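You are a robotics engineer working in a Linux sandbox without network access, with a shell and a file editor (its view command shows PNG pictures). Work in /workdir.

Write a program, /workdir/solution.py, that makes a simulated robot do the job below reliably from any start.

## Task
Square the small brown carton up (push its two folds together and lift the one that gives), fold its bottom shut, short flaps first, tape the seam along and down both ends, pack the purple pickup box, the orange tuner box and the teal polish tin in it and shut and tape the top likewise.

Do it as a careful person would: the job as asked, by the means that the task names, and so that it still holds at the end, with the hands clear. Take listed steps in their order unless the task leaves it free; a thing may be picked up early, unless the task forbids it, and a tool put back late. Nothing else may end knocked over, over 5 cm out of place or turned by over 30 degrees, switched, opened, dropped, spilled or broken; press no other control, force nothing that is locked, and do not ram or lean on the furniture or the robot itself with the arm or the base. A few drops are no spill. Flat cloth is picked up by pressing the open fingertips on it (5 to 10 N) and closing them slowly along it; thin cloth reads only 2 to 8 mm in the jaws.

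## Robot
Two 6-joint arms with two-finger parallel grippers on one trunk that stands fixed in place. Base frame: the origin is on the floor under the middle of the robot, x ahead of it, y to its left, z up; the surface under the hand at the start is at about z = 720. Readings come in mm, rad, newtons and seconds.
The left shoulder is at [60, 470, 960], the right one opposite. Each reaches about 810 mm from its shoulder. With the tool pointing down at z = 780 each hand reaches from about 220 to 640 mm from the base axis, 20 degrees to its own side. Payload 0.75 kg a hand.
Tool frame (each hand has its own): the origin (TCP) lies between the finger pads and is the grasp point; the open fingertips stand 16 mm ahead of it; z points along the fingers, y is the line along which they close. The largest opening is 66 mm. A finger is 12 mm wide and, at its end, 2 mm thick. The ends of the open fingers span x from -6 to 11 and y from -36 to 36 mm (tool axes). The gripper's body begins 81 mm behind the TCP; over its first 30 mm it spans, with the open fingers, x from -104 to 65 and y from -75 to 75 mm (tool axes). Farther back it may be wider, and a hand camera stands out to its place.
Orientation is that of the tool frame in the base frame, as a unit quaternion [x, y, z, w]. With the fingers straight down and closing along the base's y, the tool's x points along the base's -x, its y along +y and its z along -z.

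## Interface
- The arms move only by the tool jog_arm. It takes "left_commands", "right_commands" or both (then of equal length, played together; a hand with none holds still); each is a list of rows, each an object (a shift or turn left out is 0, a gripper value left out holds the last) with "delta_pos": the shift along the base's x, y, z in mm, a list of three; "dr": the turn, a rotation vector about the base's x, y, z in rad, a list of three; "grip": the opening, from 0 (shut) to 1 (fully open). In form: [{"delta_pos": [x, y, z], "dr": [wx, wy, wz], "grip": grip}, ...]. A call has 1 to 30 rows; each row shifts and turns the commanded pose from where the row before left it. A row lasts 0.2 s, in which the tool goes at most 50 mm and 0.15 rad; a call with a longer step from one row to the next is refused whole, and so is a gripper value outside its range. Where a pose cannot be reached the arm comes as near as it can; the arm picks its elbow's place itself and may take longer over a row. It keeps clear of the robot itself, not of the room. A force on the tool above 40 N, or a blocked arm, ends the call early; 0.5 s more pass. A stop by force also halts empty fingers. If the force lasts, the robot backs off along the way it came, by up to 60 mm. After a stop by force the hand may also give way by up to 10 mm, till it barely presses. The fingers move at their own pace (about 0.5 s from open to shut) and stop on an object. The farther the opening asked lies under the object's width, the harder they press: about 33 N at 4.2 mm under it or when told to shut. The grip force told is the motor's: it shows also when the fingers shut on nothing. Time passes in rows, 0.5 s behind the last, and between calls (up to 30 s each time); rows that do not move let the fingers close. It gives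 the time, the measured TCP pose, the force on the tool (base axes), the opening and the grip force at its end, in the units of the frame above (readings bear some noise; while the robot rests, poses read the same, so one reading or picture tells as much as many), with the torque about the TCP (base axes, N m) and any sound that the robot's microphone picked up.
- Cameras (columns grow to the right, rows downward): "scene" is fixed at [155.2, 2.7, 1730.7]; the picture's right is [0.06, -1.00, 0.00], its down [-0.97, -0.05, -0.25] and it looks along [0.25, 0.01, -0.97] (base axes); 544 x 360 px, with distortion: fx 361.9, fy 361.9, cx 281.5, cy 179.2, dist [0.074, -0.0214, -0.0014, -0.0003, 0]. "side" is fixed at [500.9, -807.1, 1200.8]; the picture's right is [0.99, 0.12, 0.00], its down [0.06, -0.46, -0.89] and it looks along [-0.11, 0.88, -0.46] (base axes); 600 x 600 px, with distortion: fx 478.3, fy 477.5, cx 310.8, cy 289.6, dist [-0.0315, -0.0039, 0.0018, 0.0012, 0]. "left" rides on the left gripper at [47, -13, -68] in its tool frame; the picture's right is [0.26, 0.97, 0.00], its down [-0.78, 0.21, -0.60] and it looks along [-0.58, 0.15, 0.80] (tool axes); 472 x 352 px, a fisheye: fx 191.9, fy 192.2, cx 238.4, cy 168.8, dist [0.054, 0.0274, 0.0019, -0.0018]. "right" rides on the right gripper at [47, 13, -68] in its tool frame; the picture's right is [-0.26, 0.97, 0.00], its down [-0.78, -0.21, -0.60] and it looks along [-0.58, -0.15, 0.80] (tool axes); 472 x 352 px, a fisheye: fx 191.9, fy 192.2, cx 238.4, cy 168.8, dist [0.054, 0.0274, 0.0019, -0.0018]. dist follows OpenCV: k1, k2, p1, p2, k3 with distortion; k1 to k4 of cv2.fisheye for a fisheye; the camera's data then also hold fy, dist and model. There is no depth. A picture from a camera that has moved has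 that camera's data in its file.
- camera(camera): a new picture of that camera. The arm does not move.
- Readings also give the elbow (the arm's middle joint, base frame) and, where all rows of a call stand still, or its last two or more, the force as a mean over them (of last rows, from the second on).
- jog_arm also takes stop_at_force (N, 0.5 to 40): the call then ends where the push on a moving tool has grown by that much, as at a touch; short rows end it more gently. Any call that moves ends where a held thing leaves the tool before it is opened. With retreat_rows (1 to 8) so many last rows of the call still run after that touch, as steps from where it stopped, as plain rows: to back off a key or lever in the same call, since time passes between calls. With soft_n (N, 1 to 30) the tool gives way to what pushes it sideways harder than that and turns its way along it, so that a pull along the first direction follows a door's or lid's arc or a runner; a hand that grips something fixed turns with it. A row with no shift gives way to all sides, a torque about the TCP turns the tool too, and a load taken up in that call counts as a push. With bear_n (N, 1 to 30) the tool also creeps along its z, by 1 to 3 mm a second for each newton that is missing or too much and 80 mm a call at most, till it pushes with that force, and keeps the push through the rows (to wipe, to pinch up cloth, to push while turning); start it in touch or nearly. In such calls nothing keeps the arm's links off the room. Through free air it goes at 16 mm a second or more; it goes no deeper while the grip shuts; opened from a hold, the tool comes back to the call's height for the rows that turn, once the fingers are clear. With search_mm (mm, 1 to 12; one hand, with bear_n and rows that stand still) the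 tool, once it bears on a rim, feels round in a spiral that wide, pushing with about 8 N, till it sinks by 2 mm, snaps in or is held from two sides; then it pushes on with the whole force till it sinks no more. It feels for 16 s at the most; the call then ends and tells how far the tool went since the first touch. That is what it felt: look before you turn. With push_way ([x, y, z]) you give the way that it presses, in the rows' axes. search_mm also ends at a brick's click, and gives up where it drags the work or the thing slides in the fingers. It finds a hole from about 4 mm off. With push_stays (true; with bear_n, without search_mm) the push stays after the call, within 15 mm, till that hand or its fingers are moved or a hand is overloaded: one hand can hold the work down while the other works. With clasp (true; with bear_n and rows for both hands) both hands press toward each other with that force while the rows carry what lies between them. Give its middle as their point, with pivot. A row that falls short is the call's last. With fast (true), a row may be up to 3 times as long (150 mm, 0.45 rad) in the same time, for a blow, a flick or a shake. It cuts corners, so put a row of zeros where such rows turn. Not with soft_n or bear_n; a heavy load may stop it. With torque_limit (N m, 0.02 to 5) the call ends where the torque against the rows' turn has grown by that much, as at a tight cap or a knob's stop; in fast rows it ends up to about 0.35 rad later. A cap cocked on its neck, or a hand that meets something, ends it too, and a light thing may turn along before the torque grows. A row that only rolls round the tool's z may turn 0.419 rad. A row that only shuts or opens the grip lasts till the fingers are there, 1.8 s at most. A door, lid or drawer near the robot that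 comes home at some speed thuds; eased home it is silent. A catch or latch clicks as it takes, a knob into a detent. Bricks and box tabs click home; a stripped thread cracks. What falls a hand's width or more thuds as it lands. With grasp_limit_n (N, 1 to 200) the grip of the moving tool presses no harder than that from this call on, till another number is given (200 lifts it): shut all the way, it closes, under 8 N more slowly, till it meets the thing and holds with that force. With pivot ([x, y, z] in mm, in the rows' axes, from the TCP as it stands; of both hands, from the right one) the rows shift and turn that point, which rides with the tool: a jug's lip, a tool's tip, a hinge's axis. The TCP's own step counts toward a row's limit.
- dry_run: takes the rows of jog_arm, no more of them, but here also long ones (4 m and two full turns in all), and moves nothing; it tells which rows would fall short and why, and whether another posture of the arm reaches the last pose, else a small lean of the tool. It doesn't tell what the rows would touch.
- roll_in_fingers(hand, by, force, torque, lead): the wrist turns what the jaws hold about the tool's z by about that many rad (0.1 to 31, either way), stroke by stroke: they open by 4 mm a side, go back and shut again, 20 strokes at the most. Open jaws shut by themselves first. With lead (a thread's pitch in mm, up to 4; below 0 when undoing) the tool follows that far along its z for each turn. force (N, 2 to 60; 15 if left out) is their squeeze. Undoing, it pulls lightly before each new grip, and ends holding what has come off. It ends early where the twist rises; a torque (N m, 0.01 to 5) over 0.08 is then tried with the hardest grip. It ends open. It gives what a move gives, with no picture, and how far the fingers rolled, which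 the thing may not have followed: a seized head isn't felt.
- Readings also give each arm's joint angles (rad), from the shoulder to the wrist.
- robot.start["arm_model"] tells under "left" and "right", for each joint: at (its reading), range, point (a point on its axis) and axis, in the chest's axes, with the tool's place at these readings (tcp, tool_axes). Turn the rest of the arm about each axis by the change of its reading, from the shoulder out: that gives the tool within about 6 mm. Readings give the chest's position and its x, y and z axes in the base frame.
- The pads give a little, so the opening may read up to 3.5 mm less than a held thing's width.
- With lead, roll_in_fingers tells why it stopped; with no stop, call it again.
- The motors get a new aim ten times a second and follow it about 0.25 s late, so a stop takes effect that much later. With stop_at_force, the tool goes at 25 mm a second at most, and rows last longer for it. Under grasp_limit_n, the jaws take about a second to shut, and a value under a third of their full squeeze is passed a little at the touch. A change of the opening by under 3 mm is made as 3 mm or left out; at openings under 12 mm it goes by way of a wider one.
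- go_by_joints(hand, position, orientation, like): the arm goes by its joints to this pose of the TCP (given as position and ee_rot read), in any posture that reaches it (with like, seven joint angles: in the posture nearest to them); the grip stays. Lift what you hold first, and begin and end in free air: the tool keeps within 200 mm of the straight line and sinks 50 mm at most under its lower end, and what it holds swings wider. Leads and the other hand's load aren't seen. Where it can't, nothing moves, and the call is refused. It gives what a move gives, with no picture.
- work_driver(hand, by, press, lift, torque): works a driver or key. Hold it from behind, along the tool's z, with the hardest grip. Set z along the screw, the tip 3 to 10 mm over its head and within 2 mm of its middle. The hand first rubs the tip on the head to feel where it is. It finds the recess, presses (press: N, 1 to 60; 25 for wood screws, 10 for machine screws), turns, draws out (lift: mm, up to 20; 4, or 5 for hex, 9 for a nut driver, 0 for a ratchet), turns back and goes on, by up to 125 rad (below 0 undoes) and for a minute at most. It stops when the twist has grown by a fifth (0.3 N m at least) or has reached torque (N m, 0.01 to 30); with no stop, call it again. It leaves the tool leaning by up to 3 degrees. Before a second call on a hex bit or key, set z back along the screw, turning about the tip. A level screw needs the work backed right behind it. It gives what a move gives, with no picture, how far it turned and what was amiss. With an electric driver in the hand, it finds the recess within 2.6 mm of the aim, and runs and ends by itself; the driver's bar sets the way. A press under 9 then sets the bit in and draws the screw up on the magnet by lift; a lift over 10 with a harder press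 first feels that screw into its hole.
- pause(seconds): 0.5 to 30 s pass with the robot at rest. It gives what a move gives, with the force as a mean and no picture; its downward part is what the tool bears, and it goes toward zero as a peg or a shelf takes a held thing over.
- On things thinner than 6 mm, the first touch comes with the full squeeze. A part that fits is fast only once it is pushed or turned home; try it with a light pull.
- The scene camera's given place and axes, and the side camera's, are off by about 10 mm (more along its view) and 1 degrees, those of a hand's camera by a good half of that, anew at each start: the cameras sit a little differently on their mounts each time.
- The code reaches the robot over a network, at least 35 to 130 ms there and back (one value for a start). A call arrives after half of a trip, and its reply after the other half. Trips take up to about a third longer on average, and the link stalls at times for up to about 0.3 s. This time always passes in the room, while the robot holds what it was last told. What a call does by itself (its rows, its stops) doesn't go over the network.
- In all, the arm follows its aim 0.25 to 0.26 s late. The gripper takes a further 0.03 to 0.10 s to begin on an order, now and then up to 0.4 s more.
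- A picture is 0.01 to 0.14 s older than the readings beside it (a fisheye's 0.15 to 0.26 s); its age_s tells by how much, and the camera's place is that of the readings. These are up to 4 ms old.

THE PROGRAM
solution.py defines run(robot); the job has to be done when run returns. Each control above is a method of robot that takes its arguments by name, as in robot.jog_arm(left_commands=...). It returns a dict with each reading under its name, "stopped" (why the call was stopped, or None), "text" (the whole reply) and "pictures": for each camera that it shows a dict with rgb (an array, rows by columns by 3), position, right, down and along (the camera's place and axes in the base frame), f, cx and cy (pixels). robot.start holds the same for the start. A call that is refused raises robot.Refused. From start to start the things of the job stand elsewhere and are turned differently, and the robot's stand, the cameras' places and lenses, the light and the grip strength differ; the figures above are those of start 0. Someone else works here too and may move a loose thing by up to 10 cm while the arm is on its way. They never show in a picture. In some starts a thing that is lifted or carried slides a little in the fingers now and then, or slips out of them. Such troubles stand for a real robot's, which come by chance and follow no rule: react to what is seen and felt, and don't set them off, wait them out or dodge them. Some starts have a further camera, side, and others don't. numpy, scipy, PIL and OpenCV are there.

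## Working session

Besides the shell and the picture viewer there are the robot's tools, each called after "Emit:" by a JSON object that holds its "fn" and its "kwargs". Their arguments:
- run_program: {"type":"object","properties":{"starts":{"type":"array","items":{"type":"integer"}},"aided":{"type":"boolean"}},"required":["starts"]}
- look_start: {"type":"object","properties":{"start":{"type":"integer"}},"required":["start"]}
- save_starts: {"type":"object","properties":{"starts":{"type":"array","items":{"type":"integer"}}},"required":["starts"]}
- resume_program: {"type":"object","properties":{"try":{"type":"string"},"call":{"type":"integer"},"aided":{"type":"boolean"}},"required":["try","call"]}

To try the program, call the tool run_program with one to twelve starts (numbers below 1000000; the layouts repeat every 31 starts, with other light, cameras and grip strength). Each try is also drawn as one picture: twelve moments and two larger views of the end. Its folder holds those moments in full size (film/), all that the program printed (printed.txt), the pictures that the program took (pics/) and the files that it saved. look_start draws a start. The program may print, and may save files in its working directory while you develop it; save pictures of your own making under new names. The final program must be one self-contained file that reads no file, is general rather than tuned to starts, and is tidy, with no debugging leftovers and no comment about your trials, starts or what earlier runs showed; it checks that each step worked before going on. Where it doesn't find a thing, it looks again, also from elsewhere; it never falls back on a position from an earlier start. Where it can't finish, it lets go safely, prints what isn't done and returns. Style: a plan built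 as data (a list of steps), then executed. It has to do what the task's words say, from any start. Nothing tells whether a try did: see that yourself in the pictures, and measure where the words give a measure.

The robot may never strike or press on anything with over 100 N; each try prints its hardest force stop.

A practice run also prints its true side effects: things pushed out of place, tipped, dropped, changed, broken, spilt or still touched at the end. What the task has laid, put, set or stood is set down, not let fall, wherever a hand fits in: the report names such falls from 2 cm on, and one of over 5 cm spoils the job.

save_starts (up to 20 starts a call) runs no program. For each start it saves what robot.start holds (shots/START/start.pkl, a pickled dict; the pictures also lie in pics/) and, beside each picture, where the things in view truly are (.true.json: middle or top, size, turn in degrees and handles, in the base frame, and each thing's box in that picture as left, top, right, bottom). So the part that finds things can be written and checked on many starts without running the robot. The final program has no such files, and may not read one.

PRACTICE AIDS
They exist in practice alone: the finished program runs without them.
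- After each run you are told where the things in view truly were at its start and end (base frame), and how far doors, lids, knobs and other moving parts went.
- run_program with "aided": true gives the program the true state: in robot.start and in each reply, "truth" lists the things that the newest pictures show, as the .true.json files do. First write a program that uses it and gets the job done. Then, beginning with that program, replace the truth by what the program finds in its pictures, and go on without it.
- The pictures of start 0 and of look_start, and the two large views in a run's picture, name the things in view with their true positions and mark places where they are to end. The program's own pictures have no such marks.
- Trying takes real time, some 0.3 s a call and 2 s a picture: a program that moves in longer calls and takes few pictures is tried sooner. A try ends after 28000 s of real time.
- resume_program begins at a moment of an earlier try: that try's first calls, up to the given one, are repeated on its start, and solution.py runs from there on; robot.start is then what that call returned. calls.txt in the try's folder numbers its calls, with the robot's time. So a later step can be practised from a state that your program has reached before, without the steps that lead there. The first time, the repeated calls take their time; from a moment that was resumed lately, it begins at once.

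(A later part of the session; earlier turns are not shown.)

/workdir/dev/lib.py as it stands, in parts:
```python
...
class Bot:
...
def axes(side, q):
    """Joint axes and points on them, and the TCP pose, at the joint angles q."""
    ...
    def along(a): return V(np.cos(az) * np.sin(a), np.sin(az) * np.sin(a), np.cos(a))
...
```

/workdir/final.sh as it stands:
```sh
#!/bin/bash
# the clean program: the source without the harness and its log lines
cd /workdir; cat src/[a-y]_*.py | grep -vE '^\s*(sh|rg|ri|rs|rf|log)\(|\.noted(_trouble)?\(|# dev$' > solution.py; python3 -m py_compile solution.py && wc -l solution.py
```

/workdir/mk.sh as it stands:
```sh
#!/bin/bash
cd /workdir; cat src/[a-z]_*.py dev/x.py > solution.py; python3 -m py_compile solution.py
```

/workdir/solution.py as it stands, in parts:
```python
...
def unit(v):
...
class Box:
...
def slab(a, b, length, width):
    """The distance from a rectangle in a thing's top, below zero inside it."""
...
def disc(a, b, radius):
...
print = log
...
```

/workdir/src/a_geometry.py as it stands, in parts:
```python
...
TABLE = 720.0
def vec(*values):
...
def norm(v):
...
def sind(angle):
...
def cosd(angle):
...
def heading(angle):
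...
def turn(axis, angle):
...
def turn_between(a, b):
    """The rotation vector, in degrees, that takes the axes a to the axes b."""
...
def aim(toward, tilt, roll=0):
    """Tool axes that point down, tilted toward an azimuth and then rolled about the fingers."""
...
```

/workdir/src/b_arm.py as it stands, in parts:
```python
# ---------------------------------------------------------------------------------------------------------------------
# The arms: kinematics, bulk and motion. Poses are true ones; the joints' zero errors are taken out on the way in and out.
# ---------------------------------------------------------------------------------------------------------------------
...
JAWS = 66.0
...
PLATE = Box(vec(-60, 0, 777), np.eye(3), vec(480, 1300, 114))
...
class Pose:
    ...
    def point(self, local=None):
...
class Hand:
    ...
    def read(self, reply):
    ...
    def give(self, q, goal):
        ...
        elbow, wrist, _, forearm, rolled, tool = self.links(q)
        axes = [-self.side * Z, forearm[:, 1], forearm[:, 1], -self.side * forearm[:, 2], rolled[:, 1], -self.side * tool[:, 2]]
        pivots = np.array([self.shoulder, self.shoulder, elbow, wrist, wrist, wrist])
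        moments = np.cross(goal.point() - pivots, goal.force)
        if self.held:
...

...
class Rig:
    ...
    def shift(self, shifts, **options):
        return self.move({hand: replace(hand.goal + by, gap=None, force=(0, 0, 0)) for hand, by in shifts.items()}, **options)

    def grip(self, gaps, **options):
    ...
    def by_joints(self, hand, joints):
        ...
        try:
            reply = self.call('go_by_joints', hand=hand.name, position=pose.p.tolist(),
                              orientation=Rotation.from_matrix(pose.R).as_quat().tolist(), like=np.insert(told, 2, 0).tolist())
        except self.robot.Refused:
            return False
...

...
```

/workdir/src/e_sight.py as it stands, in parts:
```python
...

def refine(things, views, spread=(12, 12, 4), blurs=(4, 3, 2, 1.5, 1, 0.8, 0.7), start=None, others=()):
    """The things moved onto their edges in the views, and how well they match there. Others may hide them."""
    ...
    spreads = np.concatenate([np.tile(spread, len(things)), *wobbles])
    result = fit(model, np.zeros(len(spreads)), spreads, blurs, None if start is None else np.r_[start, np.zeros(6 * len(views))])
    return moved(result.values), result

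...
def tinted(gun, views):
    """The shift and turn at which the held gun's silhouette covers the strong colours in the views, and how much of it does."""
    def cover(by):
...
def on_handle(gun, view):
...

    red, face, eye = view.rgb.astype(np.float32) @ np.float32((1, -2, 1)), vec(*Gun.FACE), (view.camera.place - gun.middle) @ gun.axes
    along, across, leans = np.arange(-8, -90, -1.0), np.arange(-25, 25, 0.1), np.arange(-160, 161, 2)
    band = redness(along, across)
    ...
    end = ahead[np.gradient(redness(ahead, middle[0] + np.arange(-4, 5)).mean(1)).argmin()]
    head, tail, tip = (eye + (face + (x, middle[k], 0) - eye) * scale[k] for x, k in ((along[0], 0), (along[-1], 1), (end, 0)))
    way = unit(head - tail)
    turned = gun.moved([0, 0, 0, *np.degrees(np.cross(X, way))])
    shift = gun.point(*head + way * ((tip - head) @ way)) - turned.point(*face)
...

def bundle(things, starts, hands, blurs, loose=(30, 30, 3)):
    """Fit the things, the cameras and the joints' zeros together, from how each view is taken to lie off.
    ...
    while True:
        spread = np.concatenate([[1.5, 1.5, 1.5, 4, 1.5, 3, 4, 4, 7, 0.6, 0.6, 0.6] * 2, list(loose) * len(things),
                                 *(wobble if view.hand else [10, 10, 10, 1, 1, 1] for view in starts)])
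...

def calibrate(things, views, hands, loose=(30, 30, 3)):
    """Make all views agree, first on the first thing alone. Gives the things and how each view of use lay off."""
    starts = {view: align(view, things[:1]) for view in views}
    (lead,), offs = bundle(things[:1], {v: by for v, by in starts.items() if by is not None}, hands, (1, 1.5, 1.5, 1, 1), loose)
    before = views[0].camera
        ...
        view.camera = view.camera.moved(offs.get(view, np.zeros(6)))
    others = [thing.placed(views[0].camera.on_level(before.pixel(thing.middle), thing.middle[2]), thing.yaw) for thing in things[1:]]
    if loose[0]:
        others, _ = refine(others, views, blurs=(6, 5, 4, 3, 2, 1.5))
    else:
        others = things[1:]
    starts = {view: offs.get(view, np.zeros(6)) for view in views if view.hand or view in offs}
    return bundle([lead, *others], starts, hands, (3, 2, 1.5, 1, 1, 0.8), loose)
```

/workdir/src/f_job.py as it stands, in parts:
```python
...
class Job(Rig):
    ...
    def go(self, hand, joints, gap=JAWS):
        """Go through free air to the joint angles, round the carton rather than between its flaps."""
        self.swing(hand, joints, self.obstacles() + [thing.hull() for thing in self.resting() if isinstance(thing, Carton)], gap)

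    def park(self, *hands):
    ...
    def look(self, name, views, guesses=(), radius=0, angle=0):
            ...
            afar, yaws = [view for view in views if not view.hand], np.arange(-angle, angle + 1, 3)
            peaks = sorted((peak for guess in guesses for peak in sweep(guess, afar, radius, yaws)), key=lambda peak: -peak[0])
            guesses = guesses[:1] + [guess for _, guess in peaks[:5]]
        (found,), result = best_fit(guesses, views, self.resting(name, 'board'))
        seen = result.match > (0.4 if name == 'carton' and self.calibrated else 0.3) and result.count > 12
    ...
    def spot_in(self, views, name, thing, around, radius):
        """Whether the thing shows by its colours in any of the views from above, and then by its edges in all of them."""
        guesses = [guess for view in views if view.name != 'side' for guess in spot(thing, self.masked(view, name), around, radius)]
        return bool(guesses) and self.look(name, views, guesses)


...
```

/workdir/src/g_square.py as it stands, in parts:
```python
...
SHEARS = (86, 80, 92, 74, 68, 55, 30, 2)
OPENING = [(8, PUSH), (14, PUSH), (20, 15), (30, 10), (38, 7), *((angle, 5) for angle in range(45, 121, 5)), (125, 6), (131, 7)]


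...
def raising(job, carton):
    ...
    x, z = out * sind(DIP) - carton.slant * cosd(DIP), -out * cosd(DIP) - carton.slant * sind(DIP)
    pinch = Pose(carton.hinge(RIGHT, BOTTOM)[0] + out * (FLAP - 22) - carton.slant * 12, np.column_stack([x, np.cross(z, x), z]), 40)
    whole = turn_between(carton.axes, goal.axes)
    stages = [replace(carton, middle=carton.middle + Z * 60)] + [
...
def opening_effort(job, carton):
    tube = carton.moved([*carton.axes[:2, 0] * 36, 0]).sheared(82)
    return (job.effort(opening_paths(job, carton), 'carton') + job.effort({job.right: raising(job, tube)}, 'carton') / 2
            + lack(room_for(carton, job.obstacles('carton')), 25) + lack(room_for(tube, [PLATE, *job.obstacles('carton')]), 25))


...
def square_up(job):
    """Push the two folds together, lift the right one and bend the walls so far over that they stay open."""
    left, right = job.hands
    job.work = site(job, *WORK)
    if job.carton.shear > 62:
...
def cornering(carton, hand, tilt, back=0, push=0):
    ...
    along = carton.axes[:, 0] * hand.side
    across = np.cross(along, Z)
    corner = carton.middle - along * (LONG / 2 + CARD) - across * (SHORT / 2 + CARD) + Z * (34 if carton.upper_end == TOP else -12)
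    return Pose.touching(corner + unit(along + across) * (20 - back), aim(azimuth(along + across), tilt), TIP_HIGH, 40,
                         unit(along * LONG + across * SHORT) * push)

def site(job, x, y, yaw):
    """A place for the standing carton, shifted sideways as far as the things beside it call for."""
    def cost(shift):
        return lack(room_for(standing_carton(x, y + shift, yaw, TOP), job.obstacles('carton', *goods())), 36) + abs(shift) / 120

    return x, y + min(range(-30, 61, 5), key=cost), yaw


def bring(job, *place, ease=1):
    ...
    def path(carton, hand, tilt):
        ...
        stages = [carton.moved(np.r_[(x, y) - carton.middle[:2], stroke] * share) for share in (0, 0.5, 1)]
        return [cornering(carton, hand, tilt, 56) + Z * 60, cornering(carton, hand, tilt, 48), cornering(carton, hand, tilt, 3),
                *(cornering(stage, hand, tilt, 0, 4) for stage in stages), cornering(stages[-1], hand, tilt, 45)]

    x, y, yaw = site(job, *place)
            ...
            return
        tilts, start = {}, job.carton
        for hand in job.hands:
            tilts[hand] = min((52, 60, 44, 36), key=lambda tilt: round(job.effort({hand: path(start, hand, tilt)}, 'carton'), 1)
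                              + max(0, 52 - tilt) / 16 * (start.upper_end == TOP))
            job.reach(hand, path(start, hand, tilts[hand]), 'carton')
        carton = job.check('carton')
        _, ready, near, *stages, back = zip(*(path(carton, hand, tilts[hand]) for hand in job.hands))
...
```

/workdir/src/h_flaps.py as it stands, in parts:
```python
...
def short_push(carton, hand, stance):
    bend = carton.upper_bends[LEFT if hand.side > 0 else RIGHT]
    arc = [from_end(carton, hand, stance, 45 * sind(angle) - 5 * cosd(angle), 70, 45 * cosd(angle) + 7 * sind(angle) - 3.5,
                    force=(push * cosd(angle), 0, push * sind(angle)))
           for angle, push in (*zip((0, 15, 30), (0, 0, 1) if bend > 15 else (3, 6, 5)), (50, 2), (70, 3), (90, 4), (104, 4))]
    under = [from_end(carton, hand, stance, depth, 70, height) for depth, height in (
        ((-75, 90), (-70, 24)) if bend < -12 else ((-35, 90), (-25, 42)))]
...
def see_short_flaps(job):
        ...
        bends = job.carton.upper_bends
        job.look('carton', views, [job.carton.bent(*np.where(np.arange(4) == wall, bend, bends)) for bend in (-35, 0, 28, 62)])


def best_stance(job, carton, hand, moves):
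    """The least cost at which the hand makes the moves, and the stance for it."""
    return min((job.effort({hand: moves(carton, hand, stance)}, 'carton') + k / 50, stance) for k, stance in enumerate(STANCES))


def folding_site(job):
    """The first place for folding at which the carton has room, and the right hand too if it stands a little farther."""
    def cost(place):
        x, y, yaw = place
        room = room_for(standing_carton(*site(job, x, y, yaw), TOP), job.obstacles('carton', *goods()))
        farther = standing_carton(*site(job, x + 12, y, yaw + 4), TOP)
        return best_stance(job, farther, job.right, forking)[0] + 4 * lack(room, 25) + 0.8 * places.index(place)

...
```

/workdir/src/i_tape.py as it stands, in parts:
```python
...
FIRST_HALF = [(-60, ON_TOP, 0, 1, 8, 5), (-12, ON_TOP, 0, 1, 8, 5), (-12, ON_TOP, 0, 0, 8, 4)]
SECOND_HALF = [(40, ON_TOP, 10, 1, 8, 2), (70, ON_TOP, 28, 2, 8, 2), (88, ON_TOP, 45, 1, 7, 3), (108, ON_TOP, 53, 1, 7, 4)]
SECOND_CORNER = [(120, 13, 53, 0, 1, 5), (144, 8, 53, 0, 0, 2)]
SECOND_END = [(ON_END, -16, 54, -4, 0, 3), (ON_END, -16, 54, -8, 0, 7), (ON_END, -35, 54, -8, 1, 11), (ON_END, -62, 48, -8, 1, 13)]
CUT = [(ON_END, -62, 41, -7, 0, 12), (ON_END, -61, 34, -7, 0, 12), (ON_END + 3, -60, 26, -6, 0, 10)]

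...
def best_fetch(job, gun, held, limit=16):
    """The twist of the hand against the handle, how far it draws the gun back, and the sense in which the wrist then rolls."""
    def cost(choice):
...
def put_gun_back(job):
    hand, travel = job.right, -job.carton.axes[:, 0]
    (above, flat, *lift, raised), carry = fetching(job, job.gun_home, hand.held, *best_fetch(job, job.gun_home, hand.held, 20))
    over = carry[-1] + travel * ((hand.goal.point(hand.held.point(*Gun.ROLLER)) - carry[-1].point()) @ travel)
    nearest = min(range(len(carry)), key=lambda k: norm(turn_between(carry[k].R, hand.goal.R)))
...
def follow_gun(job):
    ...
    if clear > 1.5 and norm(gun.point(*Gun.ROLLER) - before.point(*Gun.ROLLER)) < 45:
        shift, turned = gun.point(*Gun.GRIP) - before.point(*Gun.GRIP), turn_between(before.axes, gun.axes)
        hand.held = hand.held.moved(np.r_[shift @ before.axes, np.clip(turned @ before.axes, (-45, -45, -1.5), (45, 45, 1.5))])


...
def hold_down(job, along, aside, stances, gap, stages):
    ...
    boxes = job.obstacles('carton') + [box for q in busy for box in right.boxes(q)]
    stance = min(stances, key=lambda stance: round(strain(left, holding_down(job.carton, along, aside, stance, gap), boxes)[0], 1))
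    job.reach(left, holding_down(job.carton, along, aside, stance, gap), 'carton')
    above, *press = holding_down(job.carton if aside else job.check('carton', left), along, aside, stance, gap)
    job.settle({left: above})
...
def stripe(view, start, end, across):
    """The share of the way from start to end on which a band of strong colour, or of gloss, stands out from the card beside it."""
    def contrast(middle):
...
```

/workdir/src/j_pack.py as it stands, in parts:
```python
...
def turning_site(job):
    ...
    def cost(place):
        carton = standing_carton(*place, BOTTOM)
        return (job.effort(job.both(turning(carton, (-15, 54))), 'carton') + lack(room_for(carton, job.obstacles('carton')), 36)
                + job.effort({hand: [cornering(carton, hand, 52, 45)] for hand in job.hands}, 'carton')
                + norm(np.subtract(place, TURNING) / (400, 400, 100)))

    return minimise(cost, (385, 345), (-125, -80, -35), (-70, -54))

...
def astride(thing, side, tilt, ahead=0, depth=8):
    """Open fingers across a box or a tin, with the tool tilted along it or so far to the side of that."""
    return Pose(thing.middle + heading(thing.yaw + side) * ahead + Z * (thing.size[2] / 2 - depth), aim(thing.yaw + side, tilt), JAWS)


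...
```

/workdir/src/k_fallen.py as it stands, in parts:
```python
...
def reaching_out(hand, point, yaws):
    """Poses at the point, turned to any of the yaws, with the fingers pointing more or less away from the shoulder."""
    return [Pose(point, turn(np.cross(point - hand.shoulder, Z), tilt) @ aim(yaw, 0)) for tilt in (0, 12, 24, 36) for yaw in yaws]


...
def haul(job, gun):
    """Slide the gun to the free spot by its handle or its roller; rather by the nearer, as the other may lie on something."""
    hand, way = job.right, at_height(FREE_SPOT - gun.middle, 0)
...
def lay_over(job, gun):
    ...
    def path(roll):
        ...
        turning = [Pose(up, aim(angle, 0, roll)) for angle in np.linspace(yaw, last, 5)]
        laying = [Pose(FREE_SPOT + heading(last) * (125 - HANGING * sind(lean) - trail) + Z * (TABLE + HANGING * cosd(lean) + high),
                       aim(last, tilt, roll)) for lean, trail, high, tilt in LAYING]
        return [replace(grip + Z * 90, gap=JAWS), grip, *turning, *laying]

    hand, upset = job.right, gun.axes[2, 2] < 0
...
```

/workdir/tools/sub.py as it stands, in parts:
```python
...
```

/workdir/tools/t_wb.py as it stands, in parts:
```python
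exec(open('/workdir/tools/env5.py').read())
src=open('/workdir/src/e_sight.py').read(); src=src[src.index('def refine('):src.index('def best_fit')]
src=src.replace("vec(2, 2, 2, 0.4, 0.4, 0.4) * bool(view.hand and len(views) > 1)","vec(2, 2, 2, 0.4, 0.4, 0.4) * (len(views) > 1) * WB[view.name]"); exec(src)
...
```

```bash
cd /workdir; grep -n "calibrate(\|bundle(" src/*.py | cut -c1-170; cp -r src bak_src_100; python3 - <<'E'
exec(open('/workdir/tools/sub.py').read())
sub('b_arm.py',
("# The arms: kinematics, bulk and motion. Poses are true ones; the joints' zero errors are taken out on the way in and out.",
 "# The arms: kinematics, bulk and motion. Poses are true ones, with the errors of the joints' zeros taken out."),
("""        axes = [-self.side * Z, forearm[:, 1], forearm[:, 1], -self.side * forearm[:, 2], rolled[:, 1], -self.side * tool[:, 2]]
""", """        axes = [-self.side * Z, forearm[:, 1], forearm[:, 1],
                -self.side * forearm[:, 2], rolled[:, 1], -self.side * tool[:, 2]]
"""),
("""        return self.move({hand: replace(hand.goal + by, gap=None, force=(0, 0, 0)) for hand, by in shifts.items()}, **options)
""", """        goals = {hand: replace(hand.goal + by, gap=None, force=(0, 0, 0)) for hand, by in shifts.items()}
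        return self.move(goals, **options)
"""),
("""            reply = self.call('go_by_joints', hand=hand.name, position=pose.p.tolist(),
                              orientation=Rotation.from_matrix(pose.R).as_quat().tolist(), like=np.insert(told, 2, 0).tolist())
""", """            reply = self.call('go_by_joints', hand=hand.name, like=np.insert(told, 2, 0).tolist(),
                              position=pose.p.tolist(), orientation=Rotation.from_matrix(pose.R).as_quat().tolist())
"""))
sub('e_sight.py',
("""    result = fit(model, np.zeros(len(spreads)), spreads, blurs, None if start is None else np.r_[start, np.zeros(6 * len(views))])
""", """    result = fit(model, np.zeros(len(spreads)), spreads, blurs)
"""),
("blurs=(4, 3, 2, 1.5, 1, 0.8, 0.7), start=None, others=()):", "blurs=(4, 3, 2, 1.5, 1, 0.8, 0.7), others=()):"),
('''"""The shift and turn at which the held gun's silhouette covers the strong colours in the views, and how much of it does."""''',
 '''"""The shift and turn at which the held gun best covers the strong colours in the views, and how well it does."""'''),
("""    red, face, eye = view.rgb.astype(np.float32) @ np.float32((1, -2, 1)), vec(*Gun.FACE), (view.camera.place - gun.middle) @ gun.axes
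""", """    red = view.rgb.astype(np.float32) @ np.float32((1, -2, 1))
    face, eye = vec(*Gun.FACE), (view.camera.place - gun.middle) @ gun.axes
"""),
("""    head, tail, tip = (eye + (face + (x, middle[k], 0) - eye) * scale[k] for x, k in ((along[0], 0), (along[-1], 1), (end, 0)))
""", """    head, tail, tip = (eye + (face + (x, middle[k], 0) - eye) * scale[k]
                       for x, k in ((along[0], 0), (along[-1], 1), (end, 0)))
"""),
("def bundle(things, starts, hands, blurs, loose=(30, 30, 3)):", "def bundle(things, starts, hands, blurs):"),
("list(loose) * len(things)", "[30, 30, 3] * len(things)"),
("def calibrate(things, views, hands, loose=(30, 30, 3)):", "def calibrate(things, views, hands):"),
("hands, (1, 1.5, 1.5, 1, 1), loose)", "hands, (1, 1.5, 1.5, 1, 1))"),
("""    others = [thing.placed(views[0].camera.on_level(before.pixel(thing.middle), thing.middle[2]), thing.yaw) for thing in things[1:]]
    if loose[0]:
        others, _ = refine(others, views, blurs=(6, 5, 4, 3, 2, 1.5))
    else:
        others = things[1:]
""", """    others = [thing.placed(views[0].camera.on_level(before.pixel(thing.middle), thing.middle[2]), thing.yaw)
              for thing in things[1:]]
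    others, _ = refine(others, views, blurs=(6, 5, 4, 3, 2, 1.5))
"""),
("(3, 2, 1.5, 1, 1, 0.8), loose)", "(3, 2, 1.5, 1, 1, 0.8))"))
sub('f_job.py',
("""        self.swing(hand, joints, self.obstacles() + [thing.hull() for thing in self.resting() if isinstance(thing, Carton)], gap)
""", """        hulls = [thing.hull() for thing in self.resting() if isinstance(thing, Carton)]
        self.swing(hand, joints, self.obstacles() + hulls, gap)
"""),
("""            peaks = sorted((peak for guess in guesses for peak in sweep(guess, afar, radius, yaws)), key=lambda peak: -peak[0])
            guesses = guesses[:1] + [guess for _, guess in peaks[:5]]
""", """            peaks = [peak for guess in guesses for peak in sweep(guess, afar, radius, yaws)]
            guesses = guesses[:1] + [guess for _, guess in sorted(peaks, key=lambda peak: -peak[0])[:5]]
"""),
("""        guesses = [guess for view in views if view.name != 'side' for guess in spot(thing, self.masked(view, name), around, radius)]
""", """        guesses = [guess for view in views if view.name != 'side'
                   for guess in spot(thing, self.masked(view, name), around, radius)]
"""))
sub('g_square.py',
("""OPENING = [(8, PUSH), (14, PUSH), (20, 15), (30, 10), (38, 7), *((angle, 5) for angle in range(45, 121, 5)), (125, 6), (131, 7)]
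""", """
# Stages of opening the carton: the angle between its walls, and the push of the folds toward each other.
OPENING = [(8, PUSH), (14, PUSH), (20, 15), (30, 10), (38, 7),
           *((angle, 5) for angle in range(45, 121, 5)), (125, 6), (131, 7)]
"""),
("""    pinch = Pose(carton.hinge(RIGHT, BOTTOM)[0] + out * (FLAP - 22) - carton.slant * 12, np.column_stack([x, np.cross(z, x), z]), 40)
""", """    point = carton.hinge(RIGHT, BOTTOM)[0] + out * (FLAP - 22) - carton.slant * 12
    pinch = Pose(point, np.column_stack([x, np.cross(z, x), z]), 40)
"""),
("""    return (job.effort(opening_paths(job, carton), 'carton') + job.effort({job.right: raising(job, tube)}, 'carton') / 2
            + lack(room_for(carton, job.obstacles('carton')), 25) + lack(room_for(tube, [PLATE, *job.obstacles('carton')]), 25))
""", """    others = job.obstacles('carton')
    return (job.effort(opening_paths(job, carton), 'carton') + job.effort({job.right: raising(job, tube)}, 'carton') / 2
            + lack(room_for(carton, others), 25) + lack(room_for(tube, [PLATE, *others]), 25))
"""),
("""    across = np.cross(along, Z)
    corner = carton.middle - along * (LONG / 2 + CARD) - across * (SHORT / 2 + CARD) + Z * (34 if carton.upper_end == TOP else -12)
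""", """    across, height = np.cross(along, Z), 34 if carton.upper_end == TOP else -12
    corner = carton.middle - along * (LONG / 2 + CARD) - across * (SHORT / 2 + CARD) + Z * height
"""),
("""        return lack(room_for(standing_carton(x, y + shift, yaw, TOP), job.obstacles('carton', *goods())), 36) + abs(shift) / 120

    return x, y + min(range(-30, 61, 5), key=cost), yaw
""", """        return lack(room_at(job, x, y + shift, yaw), 36) + abs(shift) / 120

    return x, y + min(range(-30, 61, 5), key=cost), yaw
"""),
("""def site(job, x, y, yaw):""", """def room_at(job, x, y, yaw):
    return room_for(standing_carton(x, y, yaw, TOP), job.obstacles('carton', *goods()))


def site(job, x, y, yaw):"""),
("""        return [cornering(carton, hand, tilt, 56) + Z * 60, cornering(carton, hand, tilt, 48), cornering(carton, hand, tilt, 3),
                *(cornering(stage, hand, tilt, 0, 4) for stage in stages), cornering(stages[-1], hand, tilt, 45)]
""", """        return [cornering(carton, hand, tilt, 56) + Z * 60, *(cornering(carton, hand, tilt, back) for back in (48, 3)),
                *(cornering(stage, hand, tilt, 0, 4) for stage in stages), cornering(stages[-1], hand, tilt, 45)]

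    def cost(hand, tilt):
        effort = job.effort({hand: path(job.carton, hand, tilt)}, 'carton')
        return round(effort, 1) + max(0, 52 - tilt) / 16 * (job.carton.upper_end == TOP)
"""),
("""        tilts, start = {}, job.carton
        for hand in job.hands:
            tilts[hand] = min((52, 60, 44, 36), key=lambda tilt: round(job.effort({hand: path(start, hand, tilt)}, 'carton'), 1)
                              + max(0, 52 - tilt) / 16 * (start.upper_end == TOP))
            job.reach(hand, path(start, hand, tilts[hand]), 'carton')
""", """        tilts = {hand: min((52, 60, 44, 36), key=lambda tilt: cost(hand, tilt)) for hand in job.hands}
        for hand in job.hands:
            job.reach(hand, path(job.carton, hand, tilts[hand]), 'carton')
"""))
sub('h_flaps.py',
("""    arc = [from_end(carton, hand, stance, 45 * sind(angle) - 5 * cosd(angle), 70, 45 * cosd(angle) + 7 * sind(angle) - 3.5,
                    force=(push * cosd(angle), 0, push * sind(angle)))
           for angle, push in (*zip((0, 15, 30), (0, 0, 1) if bend > 15 else (3, 6, 5)), (50, 2), (70, 3), (90, 4), (104, 4))]
""", """    angles, pushes = vec(0, 15, 30, 50, 70, 90, 104), ((0, 0, 1) if bend > 15 else (3, 6, 5)) + (2, 3, 4, 4)
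    arc = [from_end(carton, hand, stance, 45 * sin - 5 * cos, 70, 45 * cos + 7 * sin - 3.5, force=(push * cos, 0, push * sin))
           for sin, cos, push in zip(sind(angles), cosd(angles), pushes)]
""".replace(", force=(push * cos, 0, push * sin))", ",\n                    force=(push * cos, 0, push * sin))")),
("""        job.look('carton', views, [job.carton.bent(*np.where(np.arange(4) == wall, bend, bends)) for bend in (-35, 0, 28, 62)])
""", """        shapes = [job.carton.bent(*np.where(np.arange(4) == wall, bend, bends)) for bend in (-35, 0, 28, 62)]
        job.look('carton', views, shapes)
"""),
("""    return min((job.effort({hand: moves(carton, hand, stance)}, 'carton') + k / 50, stance) for k, stance in enumerate(STANCES))
""", """    return min((job.effort({hand: moves(carton, hand, stance)}, 'carton') + k / 50, stance)
               for k, stance in enumerate(STANCES))
"""),
("""        room = room_for(standing_carton(*site(job, x, y, yaw), TOP), job.obstacles('carton', *goods()))
        farther = standing_carton(*site(job, x + 12, y, yaw + 4), TOP)
""", """        room, farther = room_at(job, *site(job, *place)), standing_carton(*site(job, x + 12, y, yaw + 4), TOP)
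"""),
("The first place for folding at which the carton has room, and the right hand too if it stands a little farther.",
 "The first place for folding with room for the carton, and for the right hand if it stands a little farther."))
sub('i_tape.py',
("""SECOND_HALF = [(40, ON_TOP, 10, 1, 8, 2), (70, ON_TOP, 28, 2, 8, 2), (88, ON_TOP, 45, 1, 7, 3), (108, ON_TOP, 53, 1, 7, 4)]
""", """SECOND_HALF = [(40, ON_TOP, 10, 1, 8, 2), (70, ON_TOP, 28, 2, 8, 2),
               (88, ON_TOP, 45, 1, 7, 3), (108, ON_TOP, 53, 1, 7, 4)]
"""),
("(ON_END, -16, 54, -8, 0, 7), (ON_END, -35", "(ON_END, -16, 54, -8, 0, 7),\n              (ON_END, -35"),
("The twist of the hand against the handle, how far it draws the gun back, and the sense in which the wrist then rolls.",
 "The hand's twist against the handle, how far it draws the gun back, and the sense in which the wrist rolls."),
("""    (above, flat, *lift, raised), carry = fetching(job, job.gun_home, hand.held, *best_fetch(job, job.gun_home, hand.held, 20))
""", """    choice = best_fetch(job, job.gun_home, hand.held, 20)
    (above, flat, *lift, raised), carry = fetching(job, job.gun_home, hand.held, *choice)
"""),
("""        shift, turned = gun.point(*Gun.GRIP) - before.point(*Gun.GRIP), turn_between(before.axes, gun.axes)
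        hand.held = hand.held.moved(np.r_[shift @ before.axes, np.clip(turned @ before.axes, (-45, -45, -1.5), (45, 45, 1.5))])
""", """        shift = (gun.point(*Gun.GRIP) - before.point(*Gun.GRIP)) @ before.axes
        turned = turn_between(before.axes, gun.axes) @ before.axes
        hand.held = hand.held.moved(np.r_[shift, np.clip(turned, (-45, -45, -1.5), (45, 45, 1.5))])
"""),
("""    left, right = job.hands
    busy = right.track(""", """    def path(carton):
        return holding_down(carton, along, aside, stance, gap)

    left, right = job.hands
    busy = right.track("""),
("""    def path(carton):
        return holding_down(carton, along, aside, stance, gap)
""", """    def path(carton, stance):
        return holding_down(carton, along, aside, stance, gap)
"""),
("round(strain(left, holding_down(job.carton, along, aside, stance, gap), boxes)[0], 1))", "round(strain(left, path(job.carton, stance), boxes)[0], 1))"),
("job.reach(left, holding_down(job.carton, along, aside, stance, gap), 'carton')", "job.reach(left, path(job.carton, stance), 'carton')"),
("above, *press = holding_down(job.carton if aside else job.check('carton', left), along, aside, stance, gap)", "above, *press = path(job.carton if aside else job.check('carton', left), stance)"),
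("The share of the way from start to end on which a band of strong colour, or of gloss, stands out from the card beside it.",
 "The share of the way from start to end on which a band of strong colour or of gloss stands out from the card."))
sub('j_pack.py',
("""        return (job.effort(job.both(turning(carton, (-15, 54))), 'carton') + lack(room_for(carton, job.obstacles('carton')), 36)
                + job.effort({hand: [cornering(carton, hand, 52, 45)] for hand in job.hands}, 'carton')
                + norm(np.subtract(place, TURNING) / (400, 400, 100)))
""", """        return (job.effort(job.both(turning(carton, (-15, 54))), 'carton')
                + lack(room_for(carton, job.obstacles('carton')), 36)
                + job.effort({hand: [cornering(carton, hand, 52, 45)] for hand in job.hands}, 'carton')
                + norm(np.subtract(place, TURNING) / (400, 400, 100)))
"""),
("""    return Pose(thing.middle + heading(thing.yaw + side) * ahead + Z * (thing.size[2] / 2 - depth), aim(thing.yaw + side, tilt), JAWS)
""", """    yaw = thing.yaw + side
    return Pose(thing.middle + heading(yaw) * ahead + Z * (thing.size[2] / 2 - depth), aim(yaw, tilt), JAWS)
"""))
sub('k_fallen.py',
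("""    return [Pose(point, turn(np.cross(point - hand.shoulder, Z), tilt) @ aim(yaw, 0)) for tilt in (0, 12, 24, 36) for yaw in yaws]
""", """    across = np.cross(point - hand.shoulder, Z)
    return [Pose(point, turn(across, tilt) @ aim(yaw, 0)) for tilt in (0, 12, 24, 36) for yaw in yaws]
"""),
("Slide the gun to the free spot by its handle or its roller; rather by the nearer, as the other may lie on something.",
 "Slide the gun to the free spot by its handle or roller; rather by the nearer, as the other may lie on something."),
("""        laying = [Pose(FREE_SPOT + heading(last) * (125 - HANGING * sind(lean) - trail) + Z * (TABLE + HANGING * cosd(lean) + high),
                       aim(last, tilt, roll)) for lean, trail, high, tilt in LAYING]
""", """        laying = [Pose(FREE_SPOT + heading(last) * (125 - HANGING * sind(lean) - trail)
                       + Z * (TABLE + HANGING * cosd(lean) + high), aim(last, tilt, roll))
                  for lean, trail, high, tilt in LAYING]
"""))
E
grep -n "refine(" src/*.py | cut -c1-150; sed -n 60,70p src/d_things.py; sed -n 226,236p src/d_things.py; ./mk.sh; python3 tools/undef.py | grep -v "unused local"
```

```text
src/e_sight.py:243:def bundle(things, starts, hands, blurs, loose=(30, 30, 3)):
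src/e_sight.py:275:def calibrate(things, views, hands, loose=(30, 30, 3)):
src/e_sight.py:278:    (lead,), offs = bundle(things[:1], {v: by for v, by in starts.items() if by is not None}, hands, (1, 1.5, 1.5, 1, 1), loose)
src/e_sight.py:289:    return bundle([lead, *others], starts, hands, (3, 2, 1.5, 1, 1, 0.8), loose)
src/f_job.py:225:    fitted, offs = calibrate([job.things[name] for name in marks], views, job.hands)
src/e_sight.py:33:def refine(things, views, spread=(12, 12, 4), blurs=(4, 3, 2, 1.5, 1, 0.8, 0.7), others=()):
src/e_sight.py:55:    fits = (refine([rival], views, rival.spread, others=others) for guess in guesses for rival in guess.rivals(views))
src/e_sight.py:287:    others, _ = refine(others, views, blurs=(6, 5, 4, 3, 2, 1.5))
        return [Box(self.middle, self.axes, self.size)]

    def paint(self):
        length, width, _ = self.size
        if self.colour == 'any':
            return [('any', slab(0, 0, length, width))]
        strip, logo = slab(0, width * 3 / 8, length, width / 4), disc(-length / 3, -width / 10, width / 4)
        return [(self.colour, lambda u, v: np.maximum(slab(0, 0, length, width)(u, v), -np.minimum(strip(u, v), logo(u, v)))),
                ('pale', lambda u, v: np.minimum(strip(u, v), logo(u, v)))]

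    def outline(self, eye):

    def hull(self):
        corners = (self.faces().reshape(-1, 3) - self.middle) @ self.axes
        return Box(self.point(*(corners.max(0) + corners.min(0)) / 2), self.axes, np.ptp(corners, axis=0) + CARD)

    def boxes(self):
        return [Box(f.mean(0), np.column_stack([unit(f[1] - f[0]), unit(f[3] - f[0]), unit(np.cross(f[1] - f[0], f[3] - f[0]))]),
                    vec(norm(f[1] - f[0]), norm(f[3] - f[0]), 2 * CARD)) for f in self.faces()]

    def paint(self):
        return [('card', slab(0, 0, LONG + SHORT, 2 * (LONG_HINGE + FLAP)))]
undefined SPY in log 2878
undefined SPY in gauge 2935
undefined SPY in truth_of 2939
undefined SPY in sh 2947
undefined SPY in rs 2949
undefined SPY in true_gun 2962
undefined SPY in rg 2964
undefined SPY in rf 2969
undefined SPY in ri 2973
undefined SPY in noted 2977
undefined SPY in noted_trouble 2985
undefined SPY in run 2988
never used: ['RETRY', 'os', 'run']
members never used: ['persistent_id', 'persistent_load']
```

```bash
cd /workdir; python3 - <<'E'
exec(open('/workdir/tools/sub.py').read())
sub('d_things.py',
("""        length, width, _ = self.size
        if self.colour == 'any':
            return [('any', slab(0, 0, length, width))]
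        strip, logo = slab(0, width * 3 / 8, length, width / 4), disc(-length / 3, -width / 10, width / 4)
        return [(self.colour, lambda u, v: np.maximum(slab(0, 0, length, width)(u, v), -np.minimum(strip(u, v), logo(u, v)))),
                ('pale', lambda u, v: np.minimum(strip(u, v), logo(u, v)))]
""", """        def label(u, v):
            return np.minimum(strip(u, v), logo(u, v))

        length, width, _ = self.size
        top = slab(0, 0, length, width)
        if self.colour == 'any':
            return [('any', top)]
        strip, logo = slab(0, width * 3 / 8, length, width / 4), disc(-length / 3, -width / 10, width / 4)
        return [(self.colour, lambda u, v: np.maximum(top(u, v), -label(u, v))), ('pale', label)]
"""),
("""        return [Box(f.mean(0), np.column_stack([unit(f[1] - f[0]), unit(f[3] - f[0]), unit(np.cross(f[1] - f[0], f[3] - f[0]))]),
                    vec(norm(f[1] - f[0]), norm(f[3] - f[0]), 2 * CARD)) for f in self.faces()]
""", """        def panel(face):
            u, v = face[1] - face[0], face[3] - face[0]
            return Box(face.mean(0), unit(np.array([u, v, np.cross(u, v)])).T, vec(norm(u), norm(v), 2 * CARD))

        return [panel(face) for face in self.faces()]
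"""))
E
./mk.sh; ./final.sh; awk 'length>125' solution.py; cat > tools/t_eq.py <<'E'
import sys, numpy as np, subprocess
def load(d):
    g = {}; exec(''.join(l for f in sorted(__import__('glob').glob(d + '/[a-y]_*.py')) for l in open(f)), g); return g
A, B = load('/workdir/bak_src_099'), load('/workdir/src')
def flat(ps): return np.concatenate([np.r_[p.p, p.R.ravel(), p.force, p.gap or 0] for p in ps])
out = []
for g in (A, B):
    r = []
    for bend in (0, 30, -20):
        c = g['standing_carton'](385, -135, -57, g['TOP']).bent(0, bend, 0, bend)
        for h in (g['Hand']('left'), g['Hand']('right')):
            r += [flat(g['short_push'](c, h, (0, 54))), flat(g['forking'](c, h, (-8, 54))), flat([g['cornering'](c, h, 52, 3, 4)])]
        r += [np.r_[b.middle, b.axes.ravel(), b.size] for b in c.boxes()]
    t = g['goods']()['orange box']; u, v = np.meshgrid(np.arange(-60, 60, 7.), np.arange(-40, 40, 7.))
    r += [f(u, v).ravel() for _, f in t.paint()] + [flat([g['astride'](t, 180, 12, 21)])] + [flat(g['reaching_out'](h, np.array([500., -400, 750]), [0, 90]))]
    out.append(np.concatenate(r))
print(np.abs(out[0] - out[1]).max())
E
python3 tools/t_eq.py; ./mk.sh
```

```text
2819 solution.py
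0.0
```

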